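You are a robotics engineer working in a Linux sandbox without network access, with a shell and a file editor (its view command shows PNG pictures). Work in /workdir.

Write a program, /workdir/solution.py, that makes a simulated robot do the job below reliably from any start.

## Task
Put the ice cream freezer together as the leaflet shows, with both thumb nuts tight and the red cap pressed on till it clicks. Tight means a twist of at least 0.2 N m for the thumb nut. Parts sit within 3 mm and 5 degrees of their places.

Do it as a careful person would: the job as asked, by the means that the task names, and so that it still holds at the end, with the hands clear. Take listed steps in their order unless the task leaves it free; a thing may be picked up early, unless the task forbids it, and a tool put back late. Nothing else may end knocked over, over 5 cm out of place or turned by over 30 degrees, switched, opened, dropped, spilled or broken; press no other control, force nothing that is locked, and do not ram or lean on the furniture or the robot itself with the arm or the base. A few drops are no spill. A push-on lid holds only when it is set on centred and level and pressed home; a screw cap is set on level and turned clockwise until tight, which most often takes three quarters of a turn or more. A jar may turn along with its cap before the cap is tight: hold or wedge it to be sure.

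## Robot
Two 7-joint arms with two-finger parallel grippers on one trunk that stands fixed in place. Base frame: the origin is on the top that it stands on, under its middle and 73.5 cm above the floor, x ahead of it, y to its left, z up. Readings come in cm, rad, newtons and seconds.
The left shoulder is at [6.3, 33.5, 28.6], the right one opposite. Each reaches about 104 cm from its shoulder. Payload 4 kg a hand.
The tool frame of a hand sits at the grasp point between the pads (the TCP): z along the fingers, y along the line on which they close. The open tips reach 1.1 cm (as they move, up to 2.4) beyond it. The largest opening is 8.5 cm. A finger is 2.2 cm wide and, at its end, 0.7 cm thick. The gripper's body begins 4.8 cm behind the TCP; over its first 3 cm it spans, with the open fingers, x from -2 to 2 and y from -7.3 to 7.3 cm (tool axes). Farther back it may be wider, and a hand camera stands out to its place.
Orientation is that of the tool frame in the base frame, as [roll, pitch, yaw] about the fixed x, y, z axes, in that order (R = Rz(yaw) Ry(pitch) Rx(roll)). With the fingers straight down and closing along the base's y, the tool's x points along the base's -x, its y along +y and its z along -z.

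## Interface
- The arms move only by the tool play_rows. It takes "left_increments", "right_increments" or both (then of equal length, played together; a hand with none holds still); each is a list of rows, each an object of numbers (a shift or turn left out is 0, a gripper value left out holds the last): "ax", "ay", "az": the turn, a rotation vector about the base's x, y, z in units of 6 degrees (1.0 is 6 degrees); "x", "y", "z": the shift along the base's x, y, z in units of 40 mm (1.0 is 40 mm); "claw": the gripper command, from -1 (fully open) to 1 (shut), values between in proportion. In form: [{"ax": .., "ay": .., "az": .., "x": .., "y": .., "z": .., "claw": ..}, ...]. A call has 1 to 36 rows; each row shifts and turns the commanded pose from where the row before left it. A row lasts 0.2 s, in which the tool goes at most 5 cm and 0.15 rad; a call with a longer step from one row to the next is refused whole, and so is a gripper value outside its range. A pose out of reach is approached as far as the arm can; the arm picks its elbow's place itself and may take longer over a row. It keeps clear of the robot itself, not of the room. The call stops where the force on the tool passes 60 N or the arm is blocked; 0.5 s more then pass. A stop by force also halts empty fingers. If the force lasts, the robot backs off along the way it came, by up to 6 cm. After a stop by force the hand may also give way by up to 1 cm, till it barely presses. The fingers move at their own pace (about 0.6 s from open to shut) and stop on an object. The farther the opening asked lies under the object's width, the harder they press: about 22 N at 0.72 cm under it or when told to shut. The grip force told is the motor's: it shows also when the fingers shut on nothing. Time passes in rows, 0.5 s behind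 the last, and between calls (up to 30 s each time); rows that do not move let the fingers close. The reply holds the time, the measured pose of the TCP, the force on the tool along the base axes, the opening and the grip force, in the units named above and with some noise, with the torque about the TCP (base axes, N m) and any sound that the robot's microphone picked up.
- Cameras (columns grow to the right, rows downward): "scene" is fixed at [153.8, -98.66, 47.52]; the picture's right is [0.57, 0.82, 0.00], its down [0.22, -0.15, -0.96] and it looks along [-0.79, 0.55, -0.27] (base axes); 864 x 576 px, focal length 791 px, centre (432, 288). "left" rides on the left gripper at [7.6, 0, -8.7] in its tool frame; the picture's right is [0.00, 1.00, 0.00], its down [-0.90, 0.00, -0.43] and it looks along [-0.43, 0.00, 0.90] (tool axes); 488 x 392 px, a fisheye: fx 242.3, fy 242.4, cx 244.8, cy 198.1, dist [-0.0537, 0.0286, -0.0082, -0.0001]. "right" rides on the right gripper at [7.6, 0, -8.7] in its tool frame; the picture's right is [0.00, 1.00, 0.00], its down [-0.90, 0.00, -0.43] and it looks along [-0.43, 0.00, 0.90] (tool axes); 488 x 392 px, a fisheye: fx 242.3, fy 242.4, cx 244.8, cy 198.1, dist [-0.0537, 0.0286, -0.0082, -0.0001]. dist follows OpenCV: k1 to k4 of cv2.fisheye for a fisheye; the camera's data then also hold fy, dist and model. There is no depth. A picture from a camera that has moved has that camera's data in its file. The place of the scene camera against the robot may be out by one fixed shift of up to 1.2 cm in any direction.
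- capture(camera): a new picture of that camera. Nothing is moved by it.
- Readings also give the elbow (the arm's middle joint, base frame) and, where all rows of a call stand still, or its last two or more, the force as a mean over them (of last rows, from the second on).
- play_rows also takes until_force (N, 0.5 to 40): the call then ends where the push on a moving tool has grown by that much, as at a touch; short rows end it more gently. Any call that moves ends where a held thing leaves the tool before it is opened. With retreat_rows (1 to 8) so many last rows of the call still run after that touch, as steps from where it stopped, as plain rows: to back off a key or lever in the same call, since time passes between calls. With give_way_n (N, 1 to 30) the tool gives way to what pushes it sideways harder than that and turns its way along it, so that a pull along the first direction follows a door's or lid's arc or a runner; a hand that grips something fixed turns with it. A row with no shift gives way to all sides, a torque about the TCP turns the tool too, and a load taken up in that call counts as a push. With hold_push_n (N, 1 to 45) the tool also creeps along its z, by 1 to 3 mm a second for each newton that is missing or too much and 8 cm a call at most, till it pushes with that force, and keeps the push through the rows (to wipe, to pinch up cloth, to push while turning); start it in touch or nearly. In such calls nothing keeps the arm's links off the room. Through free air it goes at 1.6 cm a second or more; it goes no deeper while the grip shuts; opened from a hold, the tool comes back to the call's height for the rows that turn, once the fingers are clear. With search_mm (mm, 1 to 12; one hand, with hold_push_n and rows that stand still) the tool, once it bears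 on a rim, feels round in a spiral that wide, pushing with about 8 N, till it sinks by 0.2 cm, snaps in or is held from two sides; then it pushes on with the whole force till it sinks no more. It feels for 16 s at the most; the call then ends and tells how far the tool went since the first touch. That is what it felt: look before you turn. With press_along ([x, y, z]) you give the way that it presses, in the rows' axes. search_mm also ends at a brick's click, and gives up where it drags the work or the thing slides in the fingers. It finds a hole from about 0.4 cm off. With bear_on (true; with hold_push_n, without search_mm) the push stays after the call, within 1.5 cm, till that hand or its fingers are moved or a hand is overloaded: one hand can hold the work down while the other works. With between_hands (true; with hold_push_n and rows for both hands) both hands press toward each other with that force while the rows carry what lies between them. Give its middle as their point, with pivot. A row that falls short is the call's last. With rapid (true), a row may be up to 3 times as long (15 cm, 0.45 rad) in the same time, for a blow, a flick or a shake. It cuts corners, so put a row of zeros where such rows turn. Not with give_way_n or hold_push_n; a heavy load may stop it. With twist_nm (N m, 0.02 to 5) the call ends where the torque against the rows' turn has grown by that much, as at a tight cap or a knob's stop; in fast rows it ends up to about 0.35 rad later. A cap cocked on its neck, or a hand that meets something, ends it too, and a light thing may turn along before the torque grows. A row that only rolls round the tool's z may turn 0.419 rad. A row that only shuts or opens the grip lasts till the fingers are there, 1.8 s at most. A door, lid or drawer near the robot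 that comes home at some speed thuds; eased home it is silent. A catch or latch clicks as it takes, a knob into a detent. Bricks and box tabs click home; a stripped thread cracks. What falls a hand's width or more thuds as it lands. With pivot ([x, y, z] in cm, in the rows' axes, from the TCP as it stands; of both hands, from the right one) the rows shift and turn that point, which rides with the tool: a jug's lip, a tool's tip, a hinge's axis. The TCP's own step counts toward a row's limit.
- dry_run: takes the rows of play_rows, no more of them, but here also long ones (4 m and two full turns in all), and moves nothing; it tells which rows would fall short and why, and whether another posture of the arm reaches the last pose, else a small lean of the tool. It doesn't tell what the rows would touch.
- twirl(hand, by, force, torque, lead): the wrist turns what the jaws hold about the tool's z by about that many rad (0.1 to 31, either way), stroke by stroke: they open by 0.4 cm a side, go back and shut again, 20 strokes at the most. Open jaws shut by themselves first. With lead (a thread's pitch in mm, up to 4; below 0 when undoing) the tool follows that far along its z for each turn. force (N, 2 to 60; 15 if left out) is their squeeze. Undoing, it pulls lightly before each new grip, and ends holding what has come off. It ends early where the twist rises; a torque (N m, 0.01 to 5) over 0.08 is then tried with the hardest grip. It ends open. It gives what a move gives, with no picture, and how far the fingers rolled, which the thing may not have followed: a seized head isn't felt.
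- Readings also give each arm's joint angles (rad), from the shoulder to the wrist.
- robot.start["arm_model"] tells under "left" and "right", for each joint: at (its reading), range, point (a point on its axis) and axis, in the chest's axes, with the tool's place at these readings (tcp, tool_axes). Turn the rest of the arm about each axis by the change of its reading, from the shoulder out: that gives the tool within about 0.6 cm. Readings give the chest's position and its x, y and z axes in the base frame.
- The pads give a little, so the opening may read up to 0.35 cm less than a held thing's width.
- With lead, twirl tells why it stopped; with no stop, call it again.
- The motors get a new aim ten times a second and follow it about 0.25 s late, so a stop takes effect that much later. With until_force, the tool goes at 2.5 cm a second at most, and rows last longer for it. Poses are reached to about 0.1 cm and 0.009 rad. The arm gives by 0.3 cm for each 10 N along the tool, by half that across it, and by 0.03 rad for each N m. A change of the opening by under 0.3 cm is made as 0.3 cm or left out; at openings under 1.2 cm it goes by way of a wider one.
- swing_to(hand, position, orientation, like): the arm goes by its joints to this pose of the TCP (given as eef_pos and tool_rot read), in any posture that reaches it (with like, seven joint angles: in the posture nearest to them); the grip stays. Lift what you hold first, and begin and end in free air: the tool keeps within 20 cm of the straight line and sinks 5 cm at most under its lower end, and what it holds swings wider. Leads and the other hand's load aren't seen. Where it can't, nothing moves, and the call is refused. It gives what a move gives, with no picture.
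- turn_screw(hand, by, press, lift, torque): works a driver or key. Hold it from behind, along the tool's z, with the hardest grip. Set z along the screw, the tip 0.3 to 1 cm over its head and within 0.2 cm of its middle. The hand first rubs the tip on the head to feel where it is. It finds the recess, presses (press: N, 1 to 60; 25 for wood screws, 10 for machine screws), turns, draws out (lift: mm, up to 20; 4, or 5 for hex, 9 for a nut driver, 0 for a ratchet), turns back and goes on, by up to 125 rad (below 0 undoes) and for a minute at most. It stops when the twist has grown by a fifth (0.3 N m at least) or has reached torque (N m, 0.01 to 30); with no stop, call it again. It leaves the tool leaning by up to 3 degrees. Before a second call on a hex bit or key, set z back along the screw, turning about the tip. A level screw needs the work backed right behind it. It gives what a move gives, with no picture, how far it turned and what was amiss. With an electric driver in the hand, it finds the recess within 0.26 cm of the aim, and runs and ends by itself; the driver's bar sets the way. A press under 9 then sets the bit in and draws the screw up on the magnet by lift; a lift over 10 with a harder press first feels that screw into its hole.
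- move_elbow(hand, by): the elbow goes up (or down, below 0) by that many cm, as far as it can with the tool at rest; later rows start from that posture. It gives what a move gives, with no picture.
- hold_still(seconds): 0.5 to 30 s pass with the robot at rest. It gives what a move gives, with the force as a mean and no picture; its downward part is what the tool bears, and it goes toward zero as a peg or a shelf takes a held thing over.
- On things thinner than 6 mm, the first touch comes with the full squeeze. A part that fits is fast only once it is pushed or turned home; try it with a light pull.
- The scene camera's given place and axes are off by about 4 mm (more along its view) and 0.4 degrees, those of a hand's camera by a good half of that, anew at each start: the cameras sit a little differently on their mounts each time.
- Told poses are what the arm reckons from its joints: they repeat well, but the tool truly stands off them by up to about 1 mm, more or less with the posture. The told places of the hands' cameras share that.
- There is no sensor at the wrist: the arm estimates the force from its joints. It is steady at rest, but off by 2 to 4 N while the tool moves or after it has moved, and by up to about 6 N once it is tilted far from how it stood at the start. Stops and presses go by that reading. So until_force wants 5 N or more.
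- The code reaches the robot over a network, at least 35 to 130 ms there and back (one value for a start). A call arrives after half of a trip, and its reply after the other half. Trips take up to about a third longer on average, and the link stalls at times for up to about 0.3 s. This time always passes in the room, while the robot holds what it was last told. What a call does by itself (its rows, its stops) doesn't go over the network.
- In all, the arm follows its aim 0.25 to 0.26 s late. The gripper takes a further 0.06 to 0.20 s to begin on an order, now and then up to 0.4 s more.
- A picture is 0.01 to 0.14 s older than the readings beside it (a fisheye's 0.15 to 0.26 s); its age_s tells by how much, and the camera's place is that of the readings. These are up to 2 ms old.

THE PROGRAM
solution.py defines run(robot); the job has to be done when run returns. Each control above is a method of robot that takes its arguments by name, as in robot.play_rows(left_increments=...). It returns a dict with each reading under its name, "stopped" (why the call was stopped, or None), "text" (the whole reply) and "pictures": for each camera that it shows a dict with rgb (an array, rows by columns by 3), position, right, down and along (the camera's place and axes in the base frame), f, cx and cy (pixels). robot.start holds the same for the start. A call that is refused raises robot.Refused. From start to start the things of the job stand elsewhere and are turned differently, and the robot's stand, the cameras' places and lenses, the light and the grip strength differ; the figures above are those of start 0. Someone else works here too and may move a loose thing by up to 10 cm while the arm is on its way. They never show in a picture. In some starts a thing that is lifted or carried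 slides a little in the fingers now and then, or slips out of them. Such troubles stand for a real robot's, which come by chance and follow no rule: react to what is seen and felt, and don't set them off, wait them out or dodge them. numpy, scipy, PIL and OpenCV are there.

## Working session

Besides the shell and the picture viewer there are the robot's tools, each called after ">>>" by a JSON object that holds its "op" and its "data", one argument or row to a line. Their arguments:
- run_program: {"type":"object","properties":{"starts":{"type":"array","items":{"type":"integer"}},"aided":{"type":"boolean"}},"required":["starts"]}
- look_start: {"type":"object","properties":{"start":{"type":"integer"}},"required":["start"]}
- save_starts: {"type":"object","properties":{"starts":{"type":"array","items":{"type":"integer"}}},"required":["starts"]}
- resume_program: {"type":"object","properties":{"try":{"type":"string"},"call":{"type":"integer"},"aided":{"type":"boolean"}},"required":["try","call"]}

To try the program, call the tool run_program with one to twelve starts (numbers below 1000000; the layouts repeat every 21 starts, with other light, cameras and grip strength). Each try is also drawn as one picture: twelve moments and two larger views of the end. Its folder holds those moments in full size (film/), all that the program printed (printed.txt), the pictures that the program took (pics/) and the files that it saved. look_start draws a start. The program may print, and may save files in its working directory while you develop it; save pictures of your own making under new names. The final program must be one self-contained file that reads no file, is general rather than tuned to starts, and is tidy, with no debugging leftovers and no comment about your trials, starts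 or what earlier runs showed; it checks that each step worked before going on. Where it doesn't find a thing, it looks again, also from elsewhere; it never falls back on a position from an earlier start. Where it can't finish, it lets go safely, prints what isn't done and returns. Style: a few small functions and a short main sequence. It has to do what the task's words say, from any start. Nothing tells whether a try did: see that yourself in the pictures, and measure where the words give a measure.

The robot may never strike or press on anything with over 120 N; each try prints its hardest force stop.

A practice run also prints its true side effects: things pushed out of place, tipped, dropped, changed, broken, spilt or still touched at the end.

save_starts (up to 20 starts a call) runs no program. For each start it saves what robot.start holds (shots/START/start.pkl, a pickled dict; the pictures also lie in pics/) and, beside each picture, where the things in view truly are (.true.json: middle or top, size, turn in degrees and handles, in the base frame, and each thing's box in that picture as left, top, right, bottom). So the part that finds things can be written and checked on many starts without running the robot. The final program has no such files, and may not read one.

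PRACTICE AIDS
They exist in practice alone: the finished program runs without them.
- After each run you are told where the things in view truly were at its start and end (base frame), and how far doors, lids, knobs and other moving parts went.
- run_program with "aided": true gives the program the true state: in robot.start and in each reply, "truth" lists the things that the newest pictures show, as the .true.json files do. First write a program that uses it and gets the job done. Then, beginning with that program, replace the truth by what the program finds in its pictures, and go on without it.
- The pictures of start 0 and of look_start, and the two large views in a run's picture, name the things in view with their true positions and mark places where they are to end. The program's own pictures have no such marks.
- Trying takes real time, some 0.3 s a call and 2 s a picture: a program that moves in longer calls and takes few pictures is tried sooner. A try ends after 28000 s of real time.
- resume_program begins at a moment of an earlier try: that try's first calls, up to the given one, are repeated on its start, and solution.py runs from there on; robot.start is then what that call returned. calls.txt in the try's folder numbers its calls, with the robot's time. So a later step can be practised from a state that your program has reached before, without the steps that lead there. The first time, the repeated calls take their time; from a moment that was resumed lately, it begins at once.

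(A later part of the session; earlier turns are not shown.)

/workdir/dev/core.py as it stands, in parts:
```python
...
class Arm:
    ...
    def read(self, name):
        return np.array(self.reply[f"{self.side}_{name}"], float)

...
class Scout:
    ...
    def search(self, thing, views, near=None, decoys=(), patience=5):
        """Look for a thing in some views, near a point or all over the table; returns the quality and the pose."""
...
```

>>> {"op": "run_program", "data": {
  "starts": [0,1,2,3,6,7,8,9,10,13,14,15],
  "aided": true
}}

```text
start 0: the program ran to its end; ended at 1655 s after 612 calls; force stops 0; side effects: none; picture: runs/034_start0/film.png
truly, at the start (base frame, cm): pine freezer tub middle [51.0, -17.0, 10.0], turned 0.0 degrees; cream can middle [31.0, -12.5, 7.3], turned 179.0 degrees; dasher middle [19.3, -13.5, 10.3], turned 28.0 degrees; can lid middle [19.0, -30.6, 2.4], turned -67.0 degrees; top bridge middle [75.2, -21.8, 2.3], turned -21.0 degrees; freezer crank middle [89.8, -37.0, 1.6], turned 66.0 degrees; thumb nut middle [37.9, -37.4, 2.0], turned -167.0 degrees; thumb nut middle [79.1, -37.0, 2.0], turned -47.0 degrees; crank cap middle [33.2, -28.8, 2.1], turned -40.0 degrees; leaflet middle [64.3, 14.0, 13.3], turned -12.0 degrees; blue pastry board middle [51.0, -21.0, 0.6], turned 0.0 degrees
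truly, at the end (base frame, cm): pine freezer tub middle [50.9, -16.9, 10.0], turned -4.0 degrees; cream can middle [50.9, -17.0, 8.7], turned 124.0 degrees; dasher middle [50.9, -17.1, 12.1], turned -3.0 degrees; can lid middle [50.9, -17.1, 15.2], turned -37.0 degrees; top bridge middle [50.9, -17.0, 17.5], turned -3.0 degrees; freezer crank middle [54.2, -17.3, 21.3], turned -3.0 degrees; thumb nut middle [41.0, -16.3, 18.1], turned -163.0 degrees; thumb nut middle [60.7, -17.6, 18.1], turned -29.0 degrees; crank cap middle [33.2, -28.8, 2.1], turned -40.0 degrees; mill crank middle [43.0, 45.9, 39.7], turned to 0.0 degrees (shut 0.0, open 360.0); blue pastry board middle [51.0, -21.0, 0.6], turned 0.0 degrees; hand coffee mill middle [43.0, 52.0, 26.5], turned -90.0 degrees; leaflet middle [64.3, 14.0, 13.3], turned -12.0 degrees
truly, parts that move: mill crank turns from 0 (shut) to 360 (open) degrees: 0 at the start, 0 to 0 on the way, 0 at the end; grounds drawer slides from 0 (shut) to 80 (open) mm: -0 at the start, -0 to -0 on the way, -0 at the end
dasher: it slipped out of the fingers; trying again
crank: it slipped out of the fingers; trying again
recovered all

start 1: the program ran to its end; ended at 1167 s after 464 calls; force stops 0; side effects: none; picture: runs/034_start1/film.png
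truly, at the start (base frame, cm): pine freezer tub middle [48.1, -16.5, 10.0], turned 0.0 degrees; cream can middle [29.5, -10.2, 7.3], turned 97.0 degrees; dasher middle [-3.3, -15.8, 2.0], turned 100.0 degrees; can lid middle [19.2, -31.0, 2.4], turned 0.0 degrees; top bridge middle [71.9, -23.9, 2.3], turned 0.0 degrees; freezer crank middle [71.5, -31.8, 4.1], turned -54.0 degrees; thumb nut middle [44.0, -33.1, 2.0], turned 119.0 degrees; thumb nut middle [50.6, -34.7, 2.0], turned 66.0 degrees; crank cap middle [57.4, -28.9, 2.1], turned 67.0 degrees; leaflet middle [69.3, 13.1, 13.3], turned -4.0 degrees; blue pastry board middle [48.1, -20.5, 0.6], turned 0.0 degrees
truly, at the end (base frame, cm): pine freezer tub middle [48.1, -16.5, 10.0], turned 0.0 degrees; cream can middle [48.0, -16.4, 8.7], turned 72.0 degrees; dasher middle [7.7, -4.7, 2.0], turned 134.0 degrees; can lid middle [19.2, -31.0, 2.4], turned 0.0 degrees; top bridge middle [71.9, -23.9, 2.3], turned 0.0 degrees; freezer crank middle [71.5, -31.8, 4.1], turned -54.0 degrees; thumb nut middle [44.0, -33.1, 2.0], turned 119.0 degrees; thumb nut middle [50.6, -34.7, 2.0], turned 66.0 degrees; crank cap middle [57.4, -28.9, 2.1], turned 67.0 degrees; mill crank middle [33.0, 45.9, 39.7], turned to 0.0 degrees (shut 0.0, open 360.0); hand coffee mill middle [33.0, 52.0, 26.5], turned -90.0 degrees; blue pastry board middle [48.1, -20.5, 0.6], turned 0.0 degrees; mortar middle [61.0, 49.0, 20.3], turned 90.0 degrees
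truly, parts that move: mill crank turns from 0 (shut) to 360 (open) degrees: 0 at the start, 0 to 0 on the way, 0 at the end; grounds drawer slides from 0 (shut) to 80 (open) mm: -0 at the start, -0 to -0 on the way, -0 at the end
can: it slipped out of the fingers; trying again
dasher: it slipped out of the fingers; trying again
dasher: there is no way to grip it; trying again
dasher: there is no way to grip it; trying again
dasher: there is no way to grip it; trying again
dasher: there is no way to grip it; trying again
dasher: there is no way to grip it; trying again
dasher: there is no way to grip it; trying again
dasher: there is no way to grip it; trying again
dasher: there is no way to grip it; trying again
dasher: there is no way to grip it; trying again
STOPPED all tries with the dasher went wrong

start 2: the program ran to its end; ended at 2754 s after 1156 calls; force stops 0; side effects: churn nut0 was dropped, not set down; churn dasher was dropped, not set down; picture: runs/034_start2/film.png
truly, at the start (base frame, cm): pine freezer tub middle [50.0, -15.7, 10.0], turned 0.0 degrees; cream can middle [30.3, -15.9, 7.3], turned -87.0 degrees; dasher middle [0.2, -13.7, 2.0], turned 98.0 degrees; can lid middle [54.1, -34.3, 2.4], turned -43.0 degrees; top bridge middle [73.8, -23.2, 2.3], turned 0.0 degrees; freezer crank middle [73.0, -14.1, 4.1], turned -81.0 degrees; thumb nut middle [87.2, -27.7, 1.0], turned -2.0 degrees; thumb nut middle [39.0, -35.6, 2.0], turned -13.0 degrees; crank cap middle [34.8, -30.0, 2.1], turned 54.0 degrees; blue pastry board middle [50.0, -19.7, 0.6], turned 0.0 degrees; leaflet middle [79.4, 13.0, 13.3], turned 7.0 degrees
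truly, at the end (base frame, cm): pine freezer tub middle [49.7, -15.9, 10.0], turned -1.0 degrees; cream can middle [49.6, -15.9, 8.7], turned 45.0 degrees; dasher middle [49.6, -15.9, 12.1], turned 179.0 degrees; can lid middle [49.5, -16.0, 15.2], turned -27.0 degrees; top bridge middle [49.6, -16.0, 17.5], turned -2.0 degrees; freezer crank middle [73.0, -14.1, 4.1], turned -81.0 degrees; thumb nut middle [36.3, -11.8, 2.0], turned -68.0 degrees; thumb nut middle [59.6, -16.2, 18.1], turned -4.0 degrees; crank cap middle [35.3, -32.5, 2.1], turned 51.0 degrees; mill crank middle [43.0, 45.9, 39.7], turned to 0.0 degrees (shut 0.0, open 360.0); blue pastry board middle [50.0, -19.7, 0.6], turned 0.0 degrees; hand coffee mill middle [43.0, 52.0, 26.5], turned -90.0 degrees; grounds drawer middle [40.8, 52.0, 19.8], slid to -0.0 (shut 0.0, open 8.0)
truly, parts that move: mill crank turns from 0 (shut) to 360 (open) degrees: 0 at the start, 0 to 0 on the way, 0 at the end; grounds drawer slides from 0 (shut) to 80 (open) mm: -0 at the start, -0 to -0 on the way, -0 at the end
can: it slipped out of the fingers; trying again
dasher: it slipped out of the fingers; trying again
second thumb nut: it slipped out of the fingers; trying again
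STOPPED all tries with the second thumb nut went wrong

start 3: the program ran to its end; ended at 2415 s after 903 calls; force stops 0; side effects: none; picture: runs/034_start3/film.png
truly, at the start (base frame, cm): pine freezer tub middle [48.6, -24.1, 10.0], turned 83.0 degrees; cream can middle [32.2, -10.1, 7.3], turned -3.0 degrees; dasher middle [1.5, -22.3, 2.0], turned -93.0 degrees; can lid middle [22.0, -31.3, 2.4], turned 0.0 degrees; top bridge middle [74.8, -18.5, 2.3], turned -143.0 degrees; freezer crank middle [64.9, -34.3, 4.1], turned -132.0 degrees; thumb nut middle [81.5, -38.6, 1.1], turned -46.0 degrees; thumb nut middle [90.3, -33.1, 0.8], turned -143.0 degrees; crank cap middle [32.6, -27.4, 2.1], turned -179.0 degrees; leaflet middle [78.0, 14.4, 13.3], turned -8.0 degrees; blue pastry board middle [51.0, -21.0, 0.6], turned 0.0 degrees
truly, at the end (base frame, cm): pine freezer tub middle [48.4, -24.1, 10.0], turned 83.0 degrees; cream can middle [48.4, -24.2, 8.7], turned -24.0 degrees; dasher middle [48.5, -24.3, 12.1], turned -97.0 degrees; can lid middle [48.4, -24.3, 15.2], turned -5.0 degrees; top bridge middle [48.4, -24.2, 17.5], turned -97.0 degrees; freezer crank middle [48.1, -27.6, 21.3], turned -96.0 degrees; thumb nut middle [49.6, -14.3, 18.1], turned -129.0 degrees; thumb nut middle [47.3, -34.0, 18.1], turned -84.0 degrees; crank cap middle [32.6, -27.4, 2.1], turned -179.0 degrees; mill crank middle [43.0, 45.9, 39.7], turned to 0.0 degrees (shut 0.0, open 360.0); hand coffee mill middle [43.0, 52.0, 26.5], turned -90.0 degrees; blue pastry board middle [51.0, -21.0, 0.6], turned 0.0 degrees; grounds drawer middle [40.7, 52.0, 19.8], slid to -0.0 (shut 0.0, open 8.0)
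truly, parts that move: mill crank turns from 0 (shut) to 360 (open) degrees: 0 at the start, 0 to 0 on the way, 0 at the end; grounds drawer slides from 0 (shut) to 80 (open) mm: -0 at the start, -0 to -0 on the way, -0 at the end
lid: it slipped out of the fingers; trying again
second thumb nut: it slipped out of the fingers; trying again
second thumb nut: it slipped out of the fingers; trying again
second thumb nut: it slipped out of the fingers; trying again
crank: it slipped out of the fingers; trying again
recovered all

start 6: the program ran to its end; ended at 721 s after 310 calls; force stops 0; side effects: none; picture: runs/034_start6/film.png
truly, at the start (base frame, cm): pine freezer tub middle [50.4, -16.6, 10.0], turned -2.0 degrees; cream can middle [31.3, -19.4, 7.3], turned -2.0 degrees; dasher middle [29.7, -6.3, 10.3], turned 171.0 degrees; can lid middle [10.7, -16.0, 1.8], turned -120.0 degrees; top bridge middle [75.5, -24.9, 2.3], turned 161.0 degrees; freezer crank middle [90.4, -35.5, 1.3], turned -79.0 degrees; thumb nut middle [65.8, -36.9, 2.0], turned 51.0 degrees; thumb nut middle [51.2, -38.2, 1.2], turned 130.0 degrees; crank cap middle [45.5, -31.0, 2.1], turned 74.0 degrees; leaflet middle [75.0, 12.9, 13.3], turned 1.0 degrees; blue pastry board middle [50.3, -20.6, 0.6], turned -2.0 degrees
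truly, at the end (base frame, cm): pine freezer tub middle [50.4, -16.5, 10.0], turned -2.0 degrees; cream can middle [39.8, -10.7, 5.5], turned -27.0 degrees; dasher middle [30.0, -5.2, 10.3], turned -165.0 degrees; can lid middle [10.7, -16.0, 1.8], turned -120.0 degrees; top bridge middle [75.5, -24.9, 2.3], turned 161.0 degrees; freezer crank middle [90.4, -35.5, 1.3], turned -79.0 degrees; thumb nut middle [65.8, -36.9, 2.0], turned 51.0 degrees; thumb nut middle [51.1, -38.2, 1.2], turned 131.0 degrees; crank cap middle [45.5, -31.0, 2.1], turned 74.0 degrees; mill crank middle [43.0, 45.9, 39.7], turned to 0.0 degrees (shut 0.0, open 360.0); blue pastry board middle [50.3, -20.6, 0.6], turned -2.0 degrees; leaflet middle [75.0, 12.9, 13.3], turned 1.0 degrees; hand coffee mill middle [43.0, 52.0, 26.5], turned -90.0 degrees; grounds drawer middle [40.8, 52.0, 19.8], slid to -0.0 (shut 0.0, open 8.0)
truly, parts that move: mill crank turns from 0 (shut) to 360 (open) degrees: 0 at the start, 0 to 0 on the way, 0 at the end; grounds drawer slides from 0 (shut) to 80 (open) mm: -0 at the start, -0 to -0 on the way, -0 at the end
can: it slipped out of the fingers; trying again
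STOPPED the can was not found

start 7: the program ran to its end; ended at 1556 s after 588 calls; force stops 0; side effects: churn dasher was dropped, not set down; churn can was dropped, not set down; churn bridge was dropped, not set down; churn crank was dropped, not set down; picture: runs/034_start7/film.png
truly, at the start (base frame, cm): pine freezer tub middle [49.9, -19.5, 10.0], turned -88.0 degrees; cream can middle [32.5, -20.7, 7.3], turned -3.0 degrees; dasher middle [18.3, -14.9, 10.3], turned -79.0 degrees; can lid middle [24.3, -34.5, 2.4], turned -22.0 degrees; top bridge middle [83.6, -24.3, 2.3], turned -27.0 degrees; freezer crank middle [81.2, -36.1, 4.1], turned 65.0 degrees; thumb nut middle [72.0, -14.6, 2.0], turned 10.0 degrees; thumb nut middle [45.8, -36.0, 2.0], turned 50.0 degrees; crank cap middle [32.8, -29.3, 2.1], turned -7.0 degrees; leaflet middle [73.6, 14.3, 13.3], turned 10.0 degrees; blue pastry board middle [49.1, -21.0, 0.6], turned -2.0 degrees; mill crank middle [43.0, 45.9, 39.7], turned to 0.0 degrees (shut 0.0, open 360.0)
truly, at the end (base frame, cm): pine freezer tub middle [49.9, -19.7, 10.0], turned -89.0 degrees; cream can middle [49.9, -19.8, 8.7], turned -12.0 degrees; dasher middle [49.8, -19.9, 12.1], turned -89.0 degrees; can lid middle [49.8, -19.8, 15.2], turned -30.0 degrees; top bridge middle [49.8, -19.8, 17.5], turned -89.0 degrees; freezer crank middle [49.7, -16.6, 21.3], turned 91.0 degrees; thumb nut middle [49.7, -9.8, 18.1], turned 17.0 degrees; thumb nut middle [50.0, -29.6, 18.1], turned 28.0 degrees; crank cap middle [32.8, -29.3, 2.1], turned -7.0 degrees; mill crank middle [43.0, 45.9, 39.7], turned to 0.0 degrees (shut 0.0, open 360.0); blue pastry board middle [49.1, -21.0, 0.6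], turned -2.0 degrees; hand coffee mill middle [43.0, 52.0, 26.5], turned -90.0 degrees; grounds drawer middle [40.8, 52.0, 19.8], slid to -0.0 (shut 0.0, open 8.0)
truly, parts that move: mill crank turns from 0 (shut) to 360 (open) degrees: 0 at the start, 0 to 0 on the way, 0 at the end; grounds drawer slides from 0 (shut) to 80 (open) mm: -0 at the start, -0 to -0 on the way, -0 at the end
can: it slipped out of the fingers; trying again
dasher: it slipped out of the fingers; trying again
lid: it slipped out of the fingers; trying again
bridge: it slipped out of the fingers; trying again
crank: it slipped out of the fingers; trying again
recovered all

start 8: the program ran to its end; ended at 1409 s after 547 calls; force stops 0; side effects: none; picture: runs/034_start8/film.png
truly, at the start (base frame, cm): pine freezer tub middle [52.3, -17.4, 10.0], turned 0.0 degrees; cream can middle [33.4, -18.0, 7.3], turned 90.0 degrees; dasher middle [19.5, -17.3, 10.3], turned 154.0 degrees; can lid middle [17.6, -34.5, 2.2], turned -102.0 degrees; top bridge middle [87.9, -26.3, 2.3], turned 88.0 degrees; freezer crank middle [71.6, -37.4, 4.1], turned 6.0 degrees; thumb nut middle [76.2, -31.5, 2.0], turned -169.0 degrees; thumb nut middle [73.7, -19.6, 2.0], turned 37.0 degrees; crank cap middle [42.7, -28.3, 2.1], turned 170.0 degrees; leaflet middle [75.8, 12.8, 13.3], turned -1.0 degrees; blue pastry board middle [52.3, -21.4, 0.6], turned 0.0 degrees
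truly, at the end (base frame, cm): pine freezer tub middle [52.4, -17.4, 10.0], turned -1.0 degrees; cream can middle [52.4, -17.5, 8.7], turned -90.0 degrees; dasher middle [52.4, -17.6, 12.1], turned 180.0 degrees; can lid middle [52.4, -17.5, 15.2], turned -164.0 degrees; top bridge middle [52.4, -17.5, 17.5], turned 179.0 degrees; freezer crank middle [71.5, -37.4, 4.1], turned 6.0 degrees; thumb nut middle [62.3, -17.5, 18.1], turned -147.0 degrees; thumb nut middle [73.6, -19.7, 2.0], turned 39.0 degrees; crank cap middle [42.7, -28.3, 2.1], turned 170.0 degrees; mill crank middle [43.0, 45.9, 39.7], turned to 0.0 degrees (shut 0.0, open 360.0); blue pastry board middle [52.3, -21.4, 0.6], turned 0.0 degrees; hand coffee mill middle [43.0, 52.0, 26.5], turned -90.0 degrees; grounds drawer middle [40.8, 52.0, 19.8], slid to -0.0 (shut 0.0, open 8.0); leaflet middle [75.8, 12.8, 13.3], turned -1.0 degrees
truly, parts that move: mill crank turns from 0 (shut) to 360 (open) degrees: 0 at the start, 0 to 0 on the way, 0 at the end; grounds drawer slides from 0 (shut) to 80 (open) mm: -0 at the start, -0 to -0 on the way, -0 at the end
can: it slipped out of the fingers; trying again
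bridge: it slipped out of the fingers; trying again
first thumb nut: it slipped out of the fingers; trying again
recovered all

start 9: the program ran to its end; ended at 982 s after 449 calls; force stops 0; side effects: churn bridge on the floor; churn bridge was dropped, not set down; churn dasher was dropped, not set down; churn can was dropped, not set down; picture: runs/034_start9/film.png
truly, at the start (base frame, cm): pine freezer tub middle [51.2, -17.1, 10.0], turned 0.0 degrees; cream can middle [32.2, -20.7, 7.3], turned 0.0 degrees; dasher middle [29.6, -9.6, 10.3], turned -29.0 degrees; can lid middle [30.9, -32.6, 2.4], turned 75.0 degrees; top bridge middle [76.8, -19.6, 2.3], turned 170.0 degrees; freezer crank middle [77.9, -31.7, 4.1], turned -134.0 degrees; thumb nut middle [48.4, -36.9, 2.0], turned 162.0 degrees; thumb nut middle [63.3, -34.7, 2.0], turned 159.0 degrees; crank cap middle [40.1, -28.6, 2.1], turned -119.0 degrees; leaflet middle [75.1, 11.9, 13.3], turned 1.0 degrees; blue pastry board middle [51.2, -21.1, 0.6], turned 0.0 degrees
truly, at the end (base frame, cm): pine freezer tub middle [51.3, -17.0, 10.0], turned 0.0 degrees; cream can middle [51.4, -17.1, 8.7], turned -14.0 degrees; dasher middle [51.5, -17.2, 12.1], turned 0.0 degrees; can lid middle [51.5, -17.2, 15.2], turned 23.0 degrees; top bridge middle [63.5, -83.2, -72.4], turned -90.0 degrees; freezer crank middle [77.9, -31.7, 4.1], turned -134.0 degrees; thumb nut middle [48.4, -36.9, 2.0], turned 162.0 degrees; thumb nut middle [63.3, -34.7, 2.0], turned 159.0 degrees; crank cap middle [40.1, -28.6, 2.1], turned -119.0 degrees; mill crank middle [43.0, 45.9, 39.7], turned to 0.0 degrees (shut 0.0, open 360.0); blue pastry board middle [51.2, -21.1, 0.6],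 turned 0.0 degrees; hand coffee mill middle [43.0, 52.0, 26.5], turned -90.0 degrees; leaflet middle [75.1, 11.9, 13.3], turned 1.0 degrees
truly, parts that move: mill crank turns from 0 (shut) to 360 (open) degrees: 0 at the start, 0 to 0 on the way, 0 at the end; grounds drawer slides from 0 (shut) to 80 (open) mm: -0 at the start, -0 to -0 on the way, -0 at the end
can: it slipped out of the fingers; trying again
dasher: it slipped out of the fingers; trying again
bridge: it slipped out of the fingers; trying again
STOPPED the bridge was not found

start 10: the program ran to its end; ended at 1458 s after 617 calls; force stops 0; side effects: none; picture: runs/034_start10/film.png
truly, at the start (base frame, cm): pine freezer tub middle [55.2, -17.3, 10.0], turned 2.0 degrees; cream can middle [36.6, -30.1, 7.3], turned -28.0 degrees; dasher middle [24.2, -14.9, 10.3], turned 163.0 degrees; can lid middle [18.1, -32.5, 2.1], turned 99.0 degrees; top bridge middle [84.6, -16.1, 2.3], turned 23.0 degrees; freezer crank middle [87.7, -31.3, 4.1], turned -91.0 degrees; thumb nut middle [64.4, -34.8, 2.0], turned 60.0 degrees; thumb nut middle [75.9, -36.4, 2.0], turned -13.0 degrees; crank cap middle [52.6, -28.9, 2.1], turned 38.0 degrees; leaflet middle [70.2, 14.5, 13.3], turned -12.0 degrees; mill crank middle [43.0, 45.9, 39.7], turned to 0.0 degrees (shut 0.0, open 360.0); blue pastry board middle [55.3, -21.3, 0.6], turned 2.0 degrees
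truly, at the end (base frame, cm): pine freezer tub middle [55.2, -17.3, 10.0], turned 2.0 degrees; cream can middle [55.1, -17.4, 8.7], turned -50.0 degrees; dasher middle [55.0, -17.4, 12.1], turned -178.0 degrees; can lid middle [55.0, -17.4, 15.2], turned 17.0 degrees; top bridge middle [55.1, -17.3, 17.5], turned 2.0 degrees; freezer crank middle [87.7, -31.3, 4.1], turned -91.0 degrees; thumb nut middle [40.3, 8.5, 0.8], turned 9.0 degrees; thumb nut middle [75.9, -36.4, 2.0], turned -13.0 degrees; crank cap middle [52.6, -28.9, 2.1], turned 38.0 degrees; blue pastry board middle [55.3, -21.3, 0.6], turned 2.0 degrees; mill crank middle [43.0, 45.9, 39.7], turned to 0.0 degrees (shut 0.0, open 360.0); leaflet middle [70.2, 14.5, 13.3], turned -12.0 degrees
truly, parts that move: mill crank turns from 0 (shut) to 360 (open) degrees: 0 at the start, 0 to 0 on the way, 0 at the end
can: it slipped out of the fingers; trying again
dasher: it slipped out of the fingers; trying again
first thumb nut: it slipped out of the fingers; trying again
first thumb nut: it slipped out of the fingers; trying again
first thumb nut: it slipped out of the fingers; trying again
STOPPED the first thumb nut was not found

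start 13: the program ran to its end; ended at 1726 s after 665 calls; force stops 0; side effects: none; picture: runs/034_start13/film.png
truly, at the start (base frame, cm): pine freezer tub middle [54.5, -23.7, 10.0], turned 177.0 degrees; cream can middle [36.1, -24.7, 7.3], turned -93.0 degrees; dasher middle [29.9, -7.7, 10.3], turned -63.0 degrees; can lid middle [22.8, -34.1, 2.4], turned -83.0 degrees; top bridge middle [75.5, -15.6, 2.3], turned -66.0 degrees; freezer crank middle [85.7, -32.9, 4.1], turned 88.0 degrees; thumb nut middle [71.8, -36.9, 2.0], turned 178.0 degrees; thumb nut middle [49.5, -36.9, 2.0], turned -160.0 degrees; crank cap middle [38.5, -10.1, 2.1], turned 153.0 degrees; leaflet middle [70.7, 14.0, 13.3], turned 20.0 degrees; blue pastry board middle [52.6, -20.6, 0.6], turned 0.0 degrees; mill crank middle [43.0, 45.9, 39.7], turned to 0.0 degrees (shut 0.0, open 360.0)
truly, at the end (base frame, cm): pine freezer tub middle [54.3, -23.8, 10.0], turned 176.0 degrees; cream can middle [54.4, -23.9, 8.7], turned -112.0 degrees; dasher middle [54.4, -24.0, 12.1], turned 178.0 degrees; can lid middle [54.4, -23.9, 15.2], turned -107.0 degrees; top bridge middle [54.4, -23.9, 17.5], turned -4.0 degrees; freezer crank middle [57.6, -24.1, 21.3], turned -2.0 degrees; thumb nut middle [64.2, -24.4, 18.1], turned 177.0 degrees; crank cap middle [54.4, -24.0, 21.2], turned 148.0 degrees; mill crank middle [43.0, 45.9, 39.7], turned to 0.0 degrees (shut 0.0, open 360.0); blue pastry board middle [52.6, -20.6, 0.6], turned 0.0 degrees; hand coffee mill middle [43.0, 52.0, 26.5], turned -90.0 degrees
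truly, parts that move: mill crank turns from 0 (shut) to 360 (open) degrees: 0 at the start, 0 to 0 on the way, 0 at the end; grounds drawer slides from 0 (shut) to 80 (open) mm: -0 at the start, -0 to -0 on the way, -0 at the end
dasher: it slipped out of the fingers; trying again
lid: it slipped out of the fingers; trying again
red cap: it slipped out of the fingers; trying again
recovered all

start 14: the program ran to its end; ended at 918 s after 381 calls; force stops 0; side effects: churn dasher on the floor; picture: runs/034_start14/film.png
truly, at the start (base frame, cm): pine freezer tub middle [56.8, -14.7, 10.0], turned 0.0 degrees; cream can middle [38.9, -19.1, 7.3], turned -94.0 degrees; dasher middle [39.4, -34.4, 10.3], turned -115.0 degrees; can lid middle [26.1, -14.8, 2.4], turned -4.0 degrees; top bridge middle [83.7, -15.7, 2.3], turned 48.0 degrees; freezer crank middle [76.8, -32.8, 4.1], turned 91.0 degrees; thumb nut middle [69.8, -33.7, 2.0], turned -117.0 degrees; thumb nut middle [61.8, -36.4, 1.1], turned 12.0 degrees; crank cap middle [45.3, -26.9, 2.1], turned -96.0 degrees; blue pastry board middle [56.8, -18.7, 0.6], turned 0.0 degrees; leaflet middle [74.2, 13.8, 13.3], turned 4.0 degrees
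truly, at the end (base frame, cm): pine freezer tub middle [57.0, -14.7, 10.0], turned 0.0 degrees; cream can middle [56.9, -14.6, 8.7], turned 76.0 degrees; dasher middle [47.3, -51.0, -71.5], turned 97.0 degrees; can lid middle [26.1, -14.8, 2.4], turned -4.0 degrees; top bridge middle [83.7, -15.7, 2.3], turned 48.0 degrees; freezer crank middle [76.8, -32.8, 4.1], turned 91.0 degrees; thumb nut middle [69.8, -33.7, 2.0], turned -117.0 degrees; thumb nut middle [61.7, -36.4, 1.1], turned 12.0 degrees; crank cap middle [48.0, -26.7, 2.1], turned -97.0 degrees; mill crank middle [43.0, 45.9, 39.7], turned to 0.0 degrees (shut 0.0, open 360.0); hand coffee mill middle [43.0, 52.0, 26.5], turned -90.0 degrees
truly, parts that move: mill crank turns from 0 (shut) to 360 (open) degrees: 0 at the start, 0 to 0 on the way, 0 at the end; grounds drawer slides from 0 (shut) to 80 (open) mm: -0 at the start, -0 to -0 on the way, -0 at the end
can: it slipped out of the fingers; trying again
can: the fingers did not close on it as they should; trying again
STOPPED the dasher was not found

start 15: the program ran to its end; ended at 1165 s after 450 calls; force stops 0; side effects: none; picture: runs/034_start15/film.png
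truly, at the start (base frame, cm): pine freezer tub middle [54.7, -16.1, 10.0], turned 1.0 degrees; cream can middle [36.4, -16.9, 7.3], turned 73.0 degrees; dasher middle [19.2, -14.2, 10.3], turned 105.0 degrees; can lid middle [28.6, -32.6, 2.4], turned -164.0 degrees; top bridge middle [77.2, -16.3, 2.3], turned 67.0 degrees; freezer crank middle [94.9, -28.1, 2.9], turned 145.0 degrees; thumb nut middle [59.7, -34.5, 2.0], turned -24.0 degrees; thumb nut middle [72.2, -33.5, 2.0], turned -123.0 degrees; crank cap middle [52.5, -27.3, 2.1], turned -162.0 degrees; leaflet middle [70.6, 15.4, 13.3], turned -12.0 degrees; blue pastry board middle [54.8, -20.1, 0.6], turned 1.0 degrees
truly, at the end (base frame, cm): pine freezer tub middle [54.1, -16.1, 10.0], turned -1.0 degrees; cream can middle [54.0, -16.2, 8.7], turned -164.0 degrees; dasher middle [54.0, -16.1, 12.1], turned 0.0 degrees; can lid middle [54.0, -16.1, 15.2], turned 127.0 degrees; top bridge middle [54.1, -16.1, 17.5], turned -1.0 degrees; freezer crank middle [94.9, -28.1, 2.9], turned 145.0 degrees; thumb nut middle [44.2, -16.0, 18.1], turned -16.0 degrees; thumb nut middle [72.2, -33.5, 2.0], turned -123.0 degrees; crank cap middle [52.5, -27.3, 2.1], turned -162.0 degrees; mill crank middle [43.0, 45.9, 39.7], turned to 0.0 degrees (shut 0.0, open 360.0); blue pastry board middle [54.8, -20.1, 0.6], turned 1.0 degrees; hand coffee mill middle [43.0, 52.0, 26.5], turned -90.0 degrees; leaflet middle [70.6, 15.4, 13.3], turned -12.0 degrees
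truly, parts that move: mill crank turns from 0 (shut) to 360 (open) degrees: 0 at the start, 0 to 0 on the way, 0 at the end; grounds drawer slides from 0 (shut) to 80 (open) mm: -0 at the start, -0 to -0 on the way, -0 at the end
can: it slipped out of the fingers; trying again
first thumb nut: it slipped out of the fingers; trying again
recovered all
```

```bash
cd /workdir; for s in 0 1 2 3 6 7 8 9 10 13 14 15; do echo -n "$s: "; python - <<EOF
import re
L=open('/workdir/runs/034_start$s/log.txt').read().splitlines()
for i,l in enumerate(L):
    if 'DROP' in l or ('~' in l and 'left the tool' in l):
        f=[m for m in L[i:] if 'search q' in m][:1]; e=''
        if f:
            m=re.search(r'q (\S+).*\[([^\]]*)\] tilt.*err \[([^\]]*)\] true tilt (\S+)',f[0])
            if m: e=f"{[round(float(a)-float(b)) for a,b in zip(m[2].split(),m[3].split())]} t{m[4]}"
        d=re.search(r'DROP (.*) \[(.*)\]',l)
        print((d[1][:5]+str([round(float(x)) for x in d[2].split()])) if d else 'REAL','->',e,end='; ')
print()
EOF
done; python tools/sum.py 034_start2 700 1160 | cut -c1-150 | head -50
```

```text
0: dashe[31, -20, 25] -> [32, -20, 10] t0; crank[72, -19, 16] -> [73, -16, 2] t84; 
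1: can[30, -19, 21] -> [30, -19, 7] t0; REAL -> [8, -5, 2] t101; 
2: can[30, -16, 19] -> [34, -27, 6] t80; dashe[6, -14, 19] -> [2, -9, 2] t101; secon[72, -22, 25] -> [59, -24, 2] t180; 
3: lid[22, -31, 12] -> [22, -32, 2] t0; REAL -> [67, -27, 2] t180; REAL -> [67, -26, 2] t180; REAL -> [68, -18, 2] t180; crank[65, -22, 15] -> [67, -20, 4] t0; 
6: can[31, -20, 23] -> [40, -11, 6] t90; 
7: can[33, -21, 26] -> [32, -22, 7] t0; dashe[27, -18, 23] -> [27, -18, 10] t0; lid[30, -23, 17] -> [30, -22, 2] t0; bridg[73, -23, 17] -> [73, -23, 2] t0; crank[69, -24, 21] -> [67, -28, 4] t0; 
8: can[33, -18, 17] -> [34, -29, 6] t90; bridg[76, -20, 17] -> [77, -20, 3] t14; first[70, -23, 20] -> [70, -23, 2] t0; 
9: can[32, -21, 23] -> [32, -22, 7] t0; dashe[32, -19, 28] -> [32, -19, 10] t0; bridg[74, -41, 22] -> [64, -83, -72] t180; 
10: REAL -> [37, -24, 7] t0; dashe[33, -21, 24] -> [33, -21, 10] t0; REAL -> [72, -24, 2] t180; REAL -> [72, -24, 2] t180; REAL -> [40, 8, 1] t0; 
13: REAL -> [39, -20, 10] t0; lid[29, -19, 18] -> [28, -20, 2] t0; red c[32, -19, 23] -> [32, -19, 2] t0; 
14: can[39, -19, 26] -> [45, -29, 6] t90; 
15: can[37, -17, 26] -> [45, -28, 6] t90; first[73, -23, 15] -> [73, -23, 2] t0; 
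== 034_start2
1650s #701 choose_grasp ((0), True) cost 0.0 lean 0 tool tilt 0 q [-0.1 0.6 -0. 2.2 0. 0.4 0.1]
      pecks: 18.1
1720s #738 is_seated True off seat [0.06 -0.05 0.01] off tub [9.93 -0.17]
1720s #738 > tighten first thumb nut
1738s #750 ~ twirl ['fingers rolled: 14.992', 'strokes: 6'] 
1800s #751 ~ twirl ['fingers rolled: 13.265', 'strokes: 5'] 
1860s #752 ~ twirl ['fingers rolled: 9.442', 'strokes: 6'] the twist at the wrist rose to the torque asked for
1922s #753 ~ twirl ['fingers rolled: 0.14', 'strokes: 2'] the twist at the wrist rose to the torque asked for
1944s #761 is_seated True off seat [0.05 -0.09 -0.56] off tub [9.9 -0.46]
1944s #761 > fit second thumb nut
1968s #770 choose_grasp ((3916), False) cost 3.0 lean 45 tool tilt 21 q [0.1 1.3 0. 0.6 0.1 0.9 -0.2]
1990s #782 > set_down
1992s #783 ! DROP second thumb nut [72.28 -21.57 24.73]
1992s #784 ~ play_rows ['heard: thud'] 
1994s #785 ! set_down it slipped out of the fingers
1994s #785 > get_clear
   #801 search q 0.43 fit 0.66/76 p169-171 second thumb nut [59.16 -23.68 2.35] tilt 38.2 yaw -134.5 | err [0.26 0.22 0.35] true tilt 180 yaw -128.0
2069s #814 choose_grasp ((4314), True) cost 1.2 lean 15 tool tilt 15 q [0.1 0.9 0. 1.3 -0.2 1.1 -0.7]
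      pecks: 18.4 ~ play_rows ['heard: thud'] 
   #852 track False fit 0.28/21 p180 second thumb nut [40.01 -15.32 18.83] tilt 0.2 yaw -137.1 | err [3.71 -3.52 16.83] true tilt 0 yaw -68.0
2146s #858 is_seated True off seat [0.06 -0.11 0.14] off tub [-9.87 0.23]
2146s #858 > tighten second thumb nut
2166s #870 ~ twirl ['fingers rolled: 0.279', 'strokes: 2'] the twist at the wrist rose to the torque asked for
2178s #871 ~ twirl ['fingers rolled: 0.401', 'strokes: 1'] 
2184s #872 ~ twirl ['fingers rolled: 0.401', 'strokes: 1'] 
2190s #873 ~ twirl ['fingers rolled: 0.401', 'strokes: 1'] 
   #881 track False fit 0.19/21 p184 second thumb nut [40.04 -15.53 18.97] tilt 1.4 yaw -134.9 | err [3.74 -3.73 16.97] true tilt 0 yaw -68.0
   #887 track False fit 0.20/21 p186 second thumb nut [40. -15.52 18.98] tilt 1.4 yaw -135.2 | err [3.7 -3.72 16.98] true tilt 0 yaw -68.0
2215s #887 is_seated False off seat [0.06 -0.11 0.15] off tub [-9.86 0.24]
2215s #887 > tighten second thumb nut
2232s #899 ~ twirl ['fingers rolled: 0.0', 'strokes: 0'] the grip shut on nothing
2234s #900 ~ twirl ['fingers rolled: 0.0', 'strokes: 0'] the jaws are shut, and hold nothing
2236s #901 ~ twirl ['fingers rolled: 0.0', 'strokes: 0'] the jaws are shut, and hold nothing
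2238s #902 ~ twirl ['fingers rolled: 0.0', 'strokes: 0'] the jaws are shut, and hold nothing
   #910 track False fit 0.21/21 p188 second thumb nut [39.99 -15.59 18.98] tilt 1.4 yaw -135.0 | err [3.69 -3.79 16.98] true tilt 0 yaw -68.0
   #916 track False fit 0.24/21 p190 second thumb nut [40.01 -15.61 18.98] tilt 1.4 yaw -134.9 | err [3.71 -3.81 16.98] true tilt 0 yaw -68.0
2257s #916 is_seated False off seat [0.07 -0.11 0.15] off tub [-9.86 0.2]
2257s #916 > tighten second thumb nut
2275s #928 ~ twirl ['fingers rolled: 0.297', 'strokes: 2'] the twist at the wrist rose to the torque asked for
2287s #929 ~ twirl ['fingers rolled: 0.401', 'strokes: 1'] 
2293s #930 ~ twirl ['fingers rolled: 0.401', 'strokes: 1'] 
2299s #931 ~ twirl ['fingers rolled: 0.401', 'strokes: 1'] 
   #939 track False fit 0.23/21 p192 second thumb nut [39.96 -15.74 18.98] tilt 1.4 yaw -134.0 | err [3.66 -3.94 16.98] true tilt 0 yaw -68.0
   #945 track False fit 0.22/21 p194 second thumb nut [39.92 -15.72 18.99] tilt 1.4 yaw -134.2 | err [3.62 -3.92 16.99] true tilt 0 yaw -68.0
2323s #945 is_seated False off seat [0.07 -0.11 0.15] off tub [-9.85 0.06]
2323s #945 > tighten second thumb nut
2344s #959 ~ twirl ['fingers rolled: 0.035', 'strokes: 2'] the twist at the wrist rose to the torque asked for
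2354s #960 ~ twirl ['fingers rolled: 0.401', 'strokes: 1'] 
2360s #961 ~ twirl ['fingers rolled: 0.401', 'strokes: 1'] 
```

```bash
cd /workdir && python tools/sum.py 034_start6 40 200 | cut -c1-170 | head -20; python tools/sum.py 034_start14 40 260 | cut -c1-170 | head -30
```

```text
== 034_start6
127s #50 choose_grasp ((1728), True) cost 0.0 lean 0 tool tilt 0 q [0.4 0.3 0. 2.2 -0. 0.7 1.]
153s #63 ! DROP can [31.49 -19.5 22.91]
153s #64 ~ play_rows ['heard: thud'] 
155s #65 ! sight it slipped out of the fingers
155s #65 > get_clear
   #78 search q 0.28 fit 0.30/152 p17-19 can [38.39 -7.68 8.05] tilt 118.5 yaw 114.6 | err [-1.41 3.02 2.55] true tilt 90 yaw -27.0
   #95 search q 0.23 fit 0.24/152 p20-22 can [41.6 -10.56 6.73] tilt 76.7 yaw 34.5 | err [1.8 0.14 1.23] true tilt 90 yaw -27.0
   #112 search q 0.17 fit 0.23/152 p23-25 can [36.76 -9.04 7.35] tilt 4.2 yaw -45.5 | err [-3.04 1.66 1.85] true tilt 90 yaw -27.0
   #137 search q 0.23 fit 0.25/92 p26-33 can [40.58 -9.69 8.75] tilt 130.9 yaw 124.5 | err [0.78 1.01 3.25] true tilt 90 yaw -27.0
   #166 search q 0.26 fit 0.27/152 p37-39 can [40.75 -11.6 9.4] tilt 133.3 yaw 99.3 | err [0.95 -0.9 3.9] true tilt 90 yaw -27.0
== 034_start14
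   #40 search q 0.45 fit 0.73/21 p0-11 second thumb nut [61.75 -36.29 0.99] tilt 24.1 yaw -29.1 | err [-0.05 0.11 -0.11] true tilt 26 yaw 12.0
76s #40 > fit can
133s #53 choose_grasp ((3456), True) cost 0.0 lean 0 tool tilt 0 q [0.3 0.4 0. 2. 0. 0.8 0.8]
153s #64 ! DROP can [38.98 -19.14 26.12]
153s #65 ~ play_rows ['heard: thud'] 
154s #66 ~ play_rows ['heard: thud, thud'] 
155s #66 ! sight it slipped out of the fingers
155s #66 > get_clear
   #79 search q 0.21 fit 0.24/152 p17-19 can [46.74 -32.01 8.28] tilt 12.6 yaw 98.1 | err [2.14 -2.71 2.78] true tilt 90 yaw -146.0
231s #103 choose_grasp ((669), False) cost 1.2 lean 30 tool tilt 60 q [1. 0.9 0. 2.2 1.1 1.1 0.2]
260s #114 ! pick the fingers did not close on it as they should
260s #114 > get_clear
294s #131 choose_grasp ((6507), False) cost 3.0 lean 45 tool tilt 50 q [-0.5 1.1 -0. 1.3 -0.5 1.5 0.1]
324s #144 > set_down
374s #163 choose_grasp ((1728), True) cost 0.0 lean 0 tool tilt 0 q [0.5 0.4 0. 2. 0. 0.7 0.1]
      pecks: 2.61
458s #203 is_seated True off seat [-0.03 0.15 0.03] off tub [-0.04 0.14]
458s #203 > fit dasher
   #212 search q 0.41 fit 0.50/152 p41-43 dasher [51.25 -11.84 15.34] tilt 153.6 yaw -133.8 | err [3.95 39.16 86.84] true tilt 101 yaw 97.0
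   #224 search q 0.17 fit 0.29/152 p44-46 dasher [57.03 -8.76 9.9] tilt 1.4 yaw -175.1 | err [9.73 42.24 81.4] true tilt 101 yaw 97.0
   #248 search q 0.15 fit 0.25/92 p47-54 dasher [-14.07 -12.07 9.37] tilt 4.0 yaw 40.6 | err [-61.37 38.93 80.87] true tilt 101 yaw 97.0
```

```bash
cd /workdir && grep -n "left the tool" runs/034_start3/log.txt runs/034_start10/log.txt runs/034_start1/log.txt | cut -c1-110; python - <<'EOF'
import re
for run,key in (('034_start3','> fit second'),('034_start10','> fit first')):
    L=open(f'/workdir/runs/{run}/log.txt').read().splitlines(); i=[k for k,l in enumerate(L) if key in l][0]; print(run); n=0
    for l in L[i:]:
        if any(k in l for k in ('search q','choose_grasp','gauge_load','left the tool','> set_down','follow','pick opening')):
            l=re.sub(r' +',' ',l).replace('np.int64','').replace('thumb nut','')
            print(re.sub(r'^\[ ?([\d.]+) \d+ (#\d+)\]',r'\1 \2',l)[:175]); n+=1
        if '> insert' in l or n>34: break
EOF
```

```text
runs/034_start3/log.txt:198:[1429.2 1271 #561]       ~ play_rows [] stopped in row 4 (right hand): the held th
runs/034_start3/log.txt:208:[1539.5 1313 #601]       ~ play_rows [] stopped in row 3 (right hand): the held th
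runs/034_start3/log.txt:231:[1717.0 1385 #668]       ~ play_rows [] stopped in row 4 (right hand): the held th
runs/034_start10/log.txt:33:[ 156.6  340 #65]       ~ play_rows [] stopped in row 1 (right hand): the held thi
runs/034_start10/log.txt:147:[ 773.4  794 #357]       ~ play_rows [] stopped in row 13 (right hand): the held 
runs/034_start10/log.txt:156:[ 839.4  832 #382]       ~ play_rows [] stopped in row 6 (right hand): the held t
runs/034_start10/log.txt:179:[1022.1  927 #451]       ~ swing_to ['heard: thud, thud'] stopped (right hand): t
runs/034_start1/log.txt:64:[ 333.5  457 #149]       ~ swing_to ['heard: thud'] stopped (right hand): the held 
034_start3
1315.8 #514 search q 0.12 fit 0.63/152 p97-99 second  [ 5.67 -28. 1.25] tilt 51.0 yaw -33.2 | err [-41.53 6.1 -16.85] true tilt 0 yaw -85.0
1369.1 #539 search q 0.35 fit 0.73/92 p100-107 second  [ 81.49 -39.05 1.61] tilt 129.8 yaw 40.6 | err [-0.01 -0.45 0.61] true tilt 27 yaw -45.0
1404.2 #549 search q 0.52 fit 0.60/76 p108-110 second  [ 81.41 -38.68 1.03] tilt 27.4 yaw 152.2 | err [-0.09 -0.08 0.03] true tilt 27 yaw -45.0
1404.2 #549 choose_grasp ((15), True) cost 2.4 lean 15 tool tilt 21 q [-0.2 1.3 -0. 0.4 -0.4 1.3 -0.3]
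1424.1 #559 gauge_load fits [0.58 0.57 0.6 ] p112 in hand [-0.27 -0.01 3.38] z [14.81 -0.31] second  [ 81.27 -38.76 3.89] tilt 27.6 yaw 152.0 | err [-0.13 -0.16 -0.11] true ti
1429.2 #560 pick opening 2.76
1429.2 #561 ~ play_rows [] stopped in row 4 (right hand): the held thing left the tool; the commanded pose is now the measured one
1461.5 #574 search q 0.59 fit 0.63/16 p113-115 second  [ 67.35 -27.43 1.53] tilt 4.0 yaw -146.6 | err [ 0.05 -0.13 -0.47] true tilt 180 yaw -75.0
1504.3 #589 search q 0.58 fit 0.62/16 p116-118 second  [ 67.33 -27.42 2.04] tilt 177.8 yaw -19.6 | err [ 0.03 -0.12 0.04] true tilt 180 yaw -75.0
1504.3 #589 choose_grasp ((1169), False) cost 5.4 lean 135 tool tilt 43 q [-0.3 1.1 -0. 1.1 -0.8 1.2 -1. ]
1539.5 #601 ~ play_rows [] stopped in row 3 (right hand): the held thing left the tool; the commanded pose is now the measured one
1570.9 #616 search q 0.56 fit 0.60/76 p120-122 second  [ 67.34 -25.97 2.03] tilt 179.4 yaw -106.1 | err [ 0.04 -0.07 0.03] true tilt 180 yaw -94.0
1570.9 #616 choose_grasp ((2033), False) cost 5.4 lean 135 tool tilt 44 q [0.5 1. 0. 1.4 1. 1. 0.9]
1590.1 #626 gauge_load fits [0.45 0.52 0.56] p124 in hand [-0.24 0.02 1.84] z [38.4 -0.41] second  [ 67.53 -25.97 5.04] tilt 177.3 yaw -105.0 | err [0.03 0.03 0.14] true tilt 
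1592.1 #627 pick opening 2.64
1592.1 #627 > set_down
1612.9 #632 follow [[67.0, -22.0, 27.0], 'swing', 'swing', 'swing', [67.0, -14.0, 8.0]]
1677.3 #652 search q 0.55 fit 0.58/76 p125-127 second  [ 67.08 -11.68 2.45] tilt 89.8 yaw 178.4 | err [-0.02 -0.18 -0.05] true tilt 90 yaw 178.0
1677.3 #652 choose_grasp ((1989), False) cost 0.0 lean 75 tool tilt 15 q [0.4 1.2 0. 0.6 0.2 1.5 1.1]
1714.0 #666 gauge_load fits [0.51 0.54 0.61] p129 in hand [-0.93 0.01 2.02] z [55.17 0.32] second  [ 67.2 -11.61 5.5 ] tilt 89.2 yaw 178.0 | err [ 0.1 -0.11 0.1 ] true tilt 90
1717.0 #667 pick opening 2.61
1717.0 #667 > set_down
1717.0 #668 ~ play_rows [] stopped in row 4 (right hand): the held thing left the tool; the commanded pose is now the measured one
1760.3 #683 search q 0.56 fit 0.60/16 p130-132 second  [ 67.7 -17.99 2.04] tilt 179.6 yaw 48.7 | err [ 0. -0.09 0.04] true tilt 180 yaw -171.0
1802.0 #698 search q 0.58 fit 0.64/16 p133-135 second  [ 67.62 -18.02 2.01] tilt 179.0 yaw -64.6 | err [-0.08 -0.12 0.01] true tilt 180 yaw -171.0
1802.0 #698 choose_grasp ((2465), False) cost 5.4 lean 135 tool tilt 45 q [0.6 1. 0. 1.4 1.1 0.9 0.9]
1837.9 #712 gauge_load fits [0.45 0.48 0.54] p137 in hand [-0.28 -0.01 1.74] z [40.8 -0.07] second  [ 67.77 -17.94 5.06] tilt 179.0 yaw -64.3 | err [-0.13 0.06 0.06] true tilt
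1837.9 #712 pick opening 2.61
1837.9 #712 > set_down
1859.4 #717 follow [[67.0, -17.0, 27.0], 'swing', 'swing', 'swing', [64.0, -14.0, 7.0]]
1898.0 #733 search q 0.58 fit 0.60/70 p138-140 second  [ 64.11 -11.75 2.55] tilt 91.9 yaw 1.4 | err [ 0.01 -0.15 0.05] true tilt 90 yaw -180.0
1898.0 #733 choose_grasp ((4149), False) cost 0.0 lean 75 tool tilt 19 q [0.5 1. 0. 1.2 0.4 1. 0.8]
1917.7 #743 gauge_load fits [0.52 0.56 0.63] p142 in hand [-0.86 -0. 1.86] z [55.13 1.21] second  [ 64.13 -11.61 5.66] tilt 90.8 yaw 0.0 | err [ 0.13 -0.01 0.16] true tilt 90 
1920.9 #744 pick opening 2.61
1920.9 #744 > set_down
034_start10
743.9 #344 search q 0.79 fit 0.79/16 p63-65 first  [ 64.25 -34.76 1.87] tilt 0.8 yaw -115.0 | err [-0.15 0.04 -0.13] true tilt 0 yaw 60.0
743.9 #344 choose_grasp ((4320), True) cost 0.0 lean 0 tool tilt 0 q [-0. 0.9 -0. 1.3 -0. 0.9 0.1]
773.4 #356 gauge_load fits [0.64 0.66 0.7 ] p67 in hand [0.06 0.01 2.83] z [-0.01 0.03] first  [ 64.25 -34.81 4.9 ] tilt 0.2 yaw -112.3 | err [-0.15 -0.01 -0.1 ] true tilt 0 y
773.4 #357 ~ play_rows [] stopped in row 13 (right hand): the held thing left the tool; the commanded pose is now the measured one
805.3 #370 search q 0.61 fit 0.65/16 p68-70 first  [ 71.61 -23.75 1.98] tilt 178.9 yaw -173.0 | err [-0.09 0.05 -0.02] true tilt 180 yaw -42.0
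805.3 #370 choose_grasp ((1663), False) cost 5.4 lean 120 tool tilt 60 q [-0.3 1.3 -0. 1. -1.1 1.4 2.2]
839.4 #382 ~ play_rows [] stopped in row 6 (right hand): the held thing left the tool; the commanded pose is now the measured one
868.1 #395 search q 0.63 fit 0.67/16 p72-74 first  [ 71.6 -23.65 1.99] tilt 179.0 yaw -103.3 | err [-0.1 -0.05 -0.01] true tilt 180 yaw -45.0
868.1 #395 choose_grasp ((312), False) cost 2.4 lean 150 tool tilt 29 q [-0.1 1. -0. 1.3 -0.7 0.8 -1.5]
903.4 #409 gauge_load fits [0.65 0.66 0.68] p76 in hand [-0.51 0.01 1.54] z [28.67 1.11] first  [ 71.54 -23.68 4.96] tilt 178.0 yaw -104.7 | err [-0.16 0.02 0.06] true tilt 18
903.4 #409 pick opening 2.76
903.4 #409 > set_down
925.8 #414 follow [[71.0, -29.0, 27.0], 'swing', 'swing', 'swing', [31.0, -12.0, 8.0]]
975.1 #432 search q 0.62 fit 0.64/16 p77-79 first  [ 32.12 -12.72 2.53] tilt 88.3 yaw 22.8 | err [-0.08 -0.02 0.03] true tilt 90 yaw 24.0
975.1 #432 choose_grasp ((1977), False) cost 2.4 lean 45 tool tilt 43 q [-0. 0.8 -0. 2.2 -1. 0.8 -0.1]
1007.9 #446 gauge_load fits [0.62 0.68 0.7 ] p81 in hand [-0.58 0.03 3.2 ] z [38.66 -1.01] first  [ 32.09 -12.78 5.55] tilt 85.8 yaw 21.6 | err [-0.01 0.02 0.05] true tilt 90 
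1011.3 #447 pick opening 2.59
1011.3 #447 > set_down
1022.1 #451 ~ swing_to ['heard: thud, thud'] stopped (right hand): the held thing left the tool; the commanded pose is now the measured one
1054.2 #463 search q 0.14 fit 0.28/152 p82-84 first  [16.83 -0.42 1.51] tilt 90.2 yaw -77.2 | err [-23.47 -8.92 0.71] true tilt 0 yaw 9.0
1101.6 #488 search q 0.22 fit 0.38/92 p85-92 first  [ 96.15 -44.77 1.53] tilt 117.6 yaw 167.7 | err [20.25 -8.37 -0.47] true tilt 0 yaw -13.0
1156.1 #504 search q 0.14 fit 0.43/152 p93-95 first  [ 83.41 -43.38 1.39] tilt 80.4 yaw 84.5 | err [ 7.51 -6.98 -0.61] true tilt 0 yaw -13.0
1203.0 #528 search q 0.15 fit 0.51/92 p96-103 first  [ 53.82 -23.66 2.94] tilt 14.4 yaw 76.4 | err [-22.08 12.74 0.94] true tilt 0 yaw -13.0
1234.3 #538 search q 0.22 fit 0.64/152 p104-106 first  [ 49.57 -13.13 2.84] tilt 97.9 yaw -123.3 | err [ 9.27 -21.63 2.04] true tilt 0 yaw 9.0
1275.0 #551 search q 0.25 fit 0.71/152 p107-109 first  [ 56.73 -24.09 2.47] tilt 101.0 yaw 13.8 | err [-19.17 12.31 0.47] true tilt 0 yaw -13.0
1319.8 #562 search q 0.18 fit 0.61/152 p110-112 first  [ 52.59 -19.93 3.16] tilt 114.6 yaw 76.6 | err [-23.31 16.47 1.16] true tilt 0 yaw -13.0
1371.0 #588 search q 0.09 fit 0.34/92 p113-120 first  [ 96.39 -44.55 1.3 ] tilt 110.1 yaw -22.4 | err [20.49 -8.15 -0.7 ] true tilt 0 yaw -13.0
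1431.9 #604 search q 0.33 fit 0.73/152 p121-123 first  [ 88.11 -33.44 2.56] tilt 26.4 yaw 25.0 | err [12.21 2.96 0.56] true tilt 0 yaw -13.0
1447.9 #613 search q 0.05 fit 0.13/152 p124-126 first  [ 88.18 -44.75 2.41] tilt 102.2 yaw -97.9 | err [12.28 -8.35 0.41] true tilt 0 yaw -13.0
```

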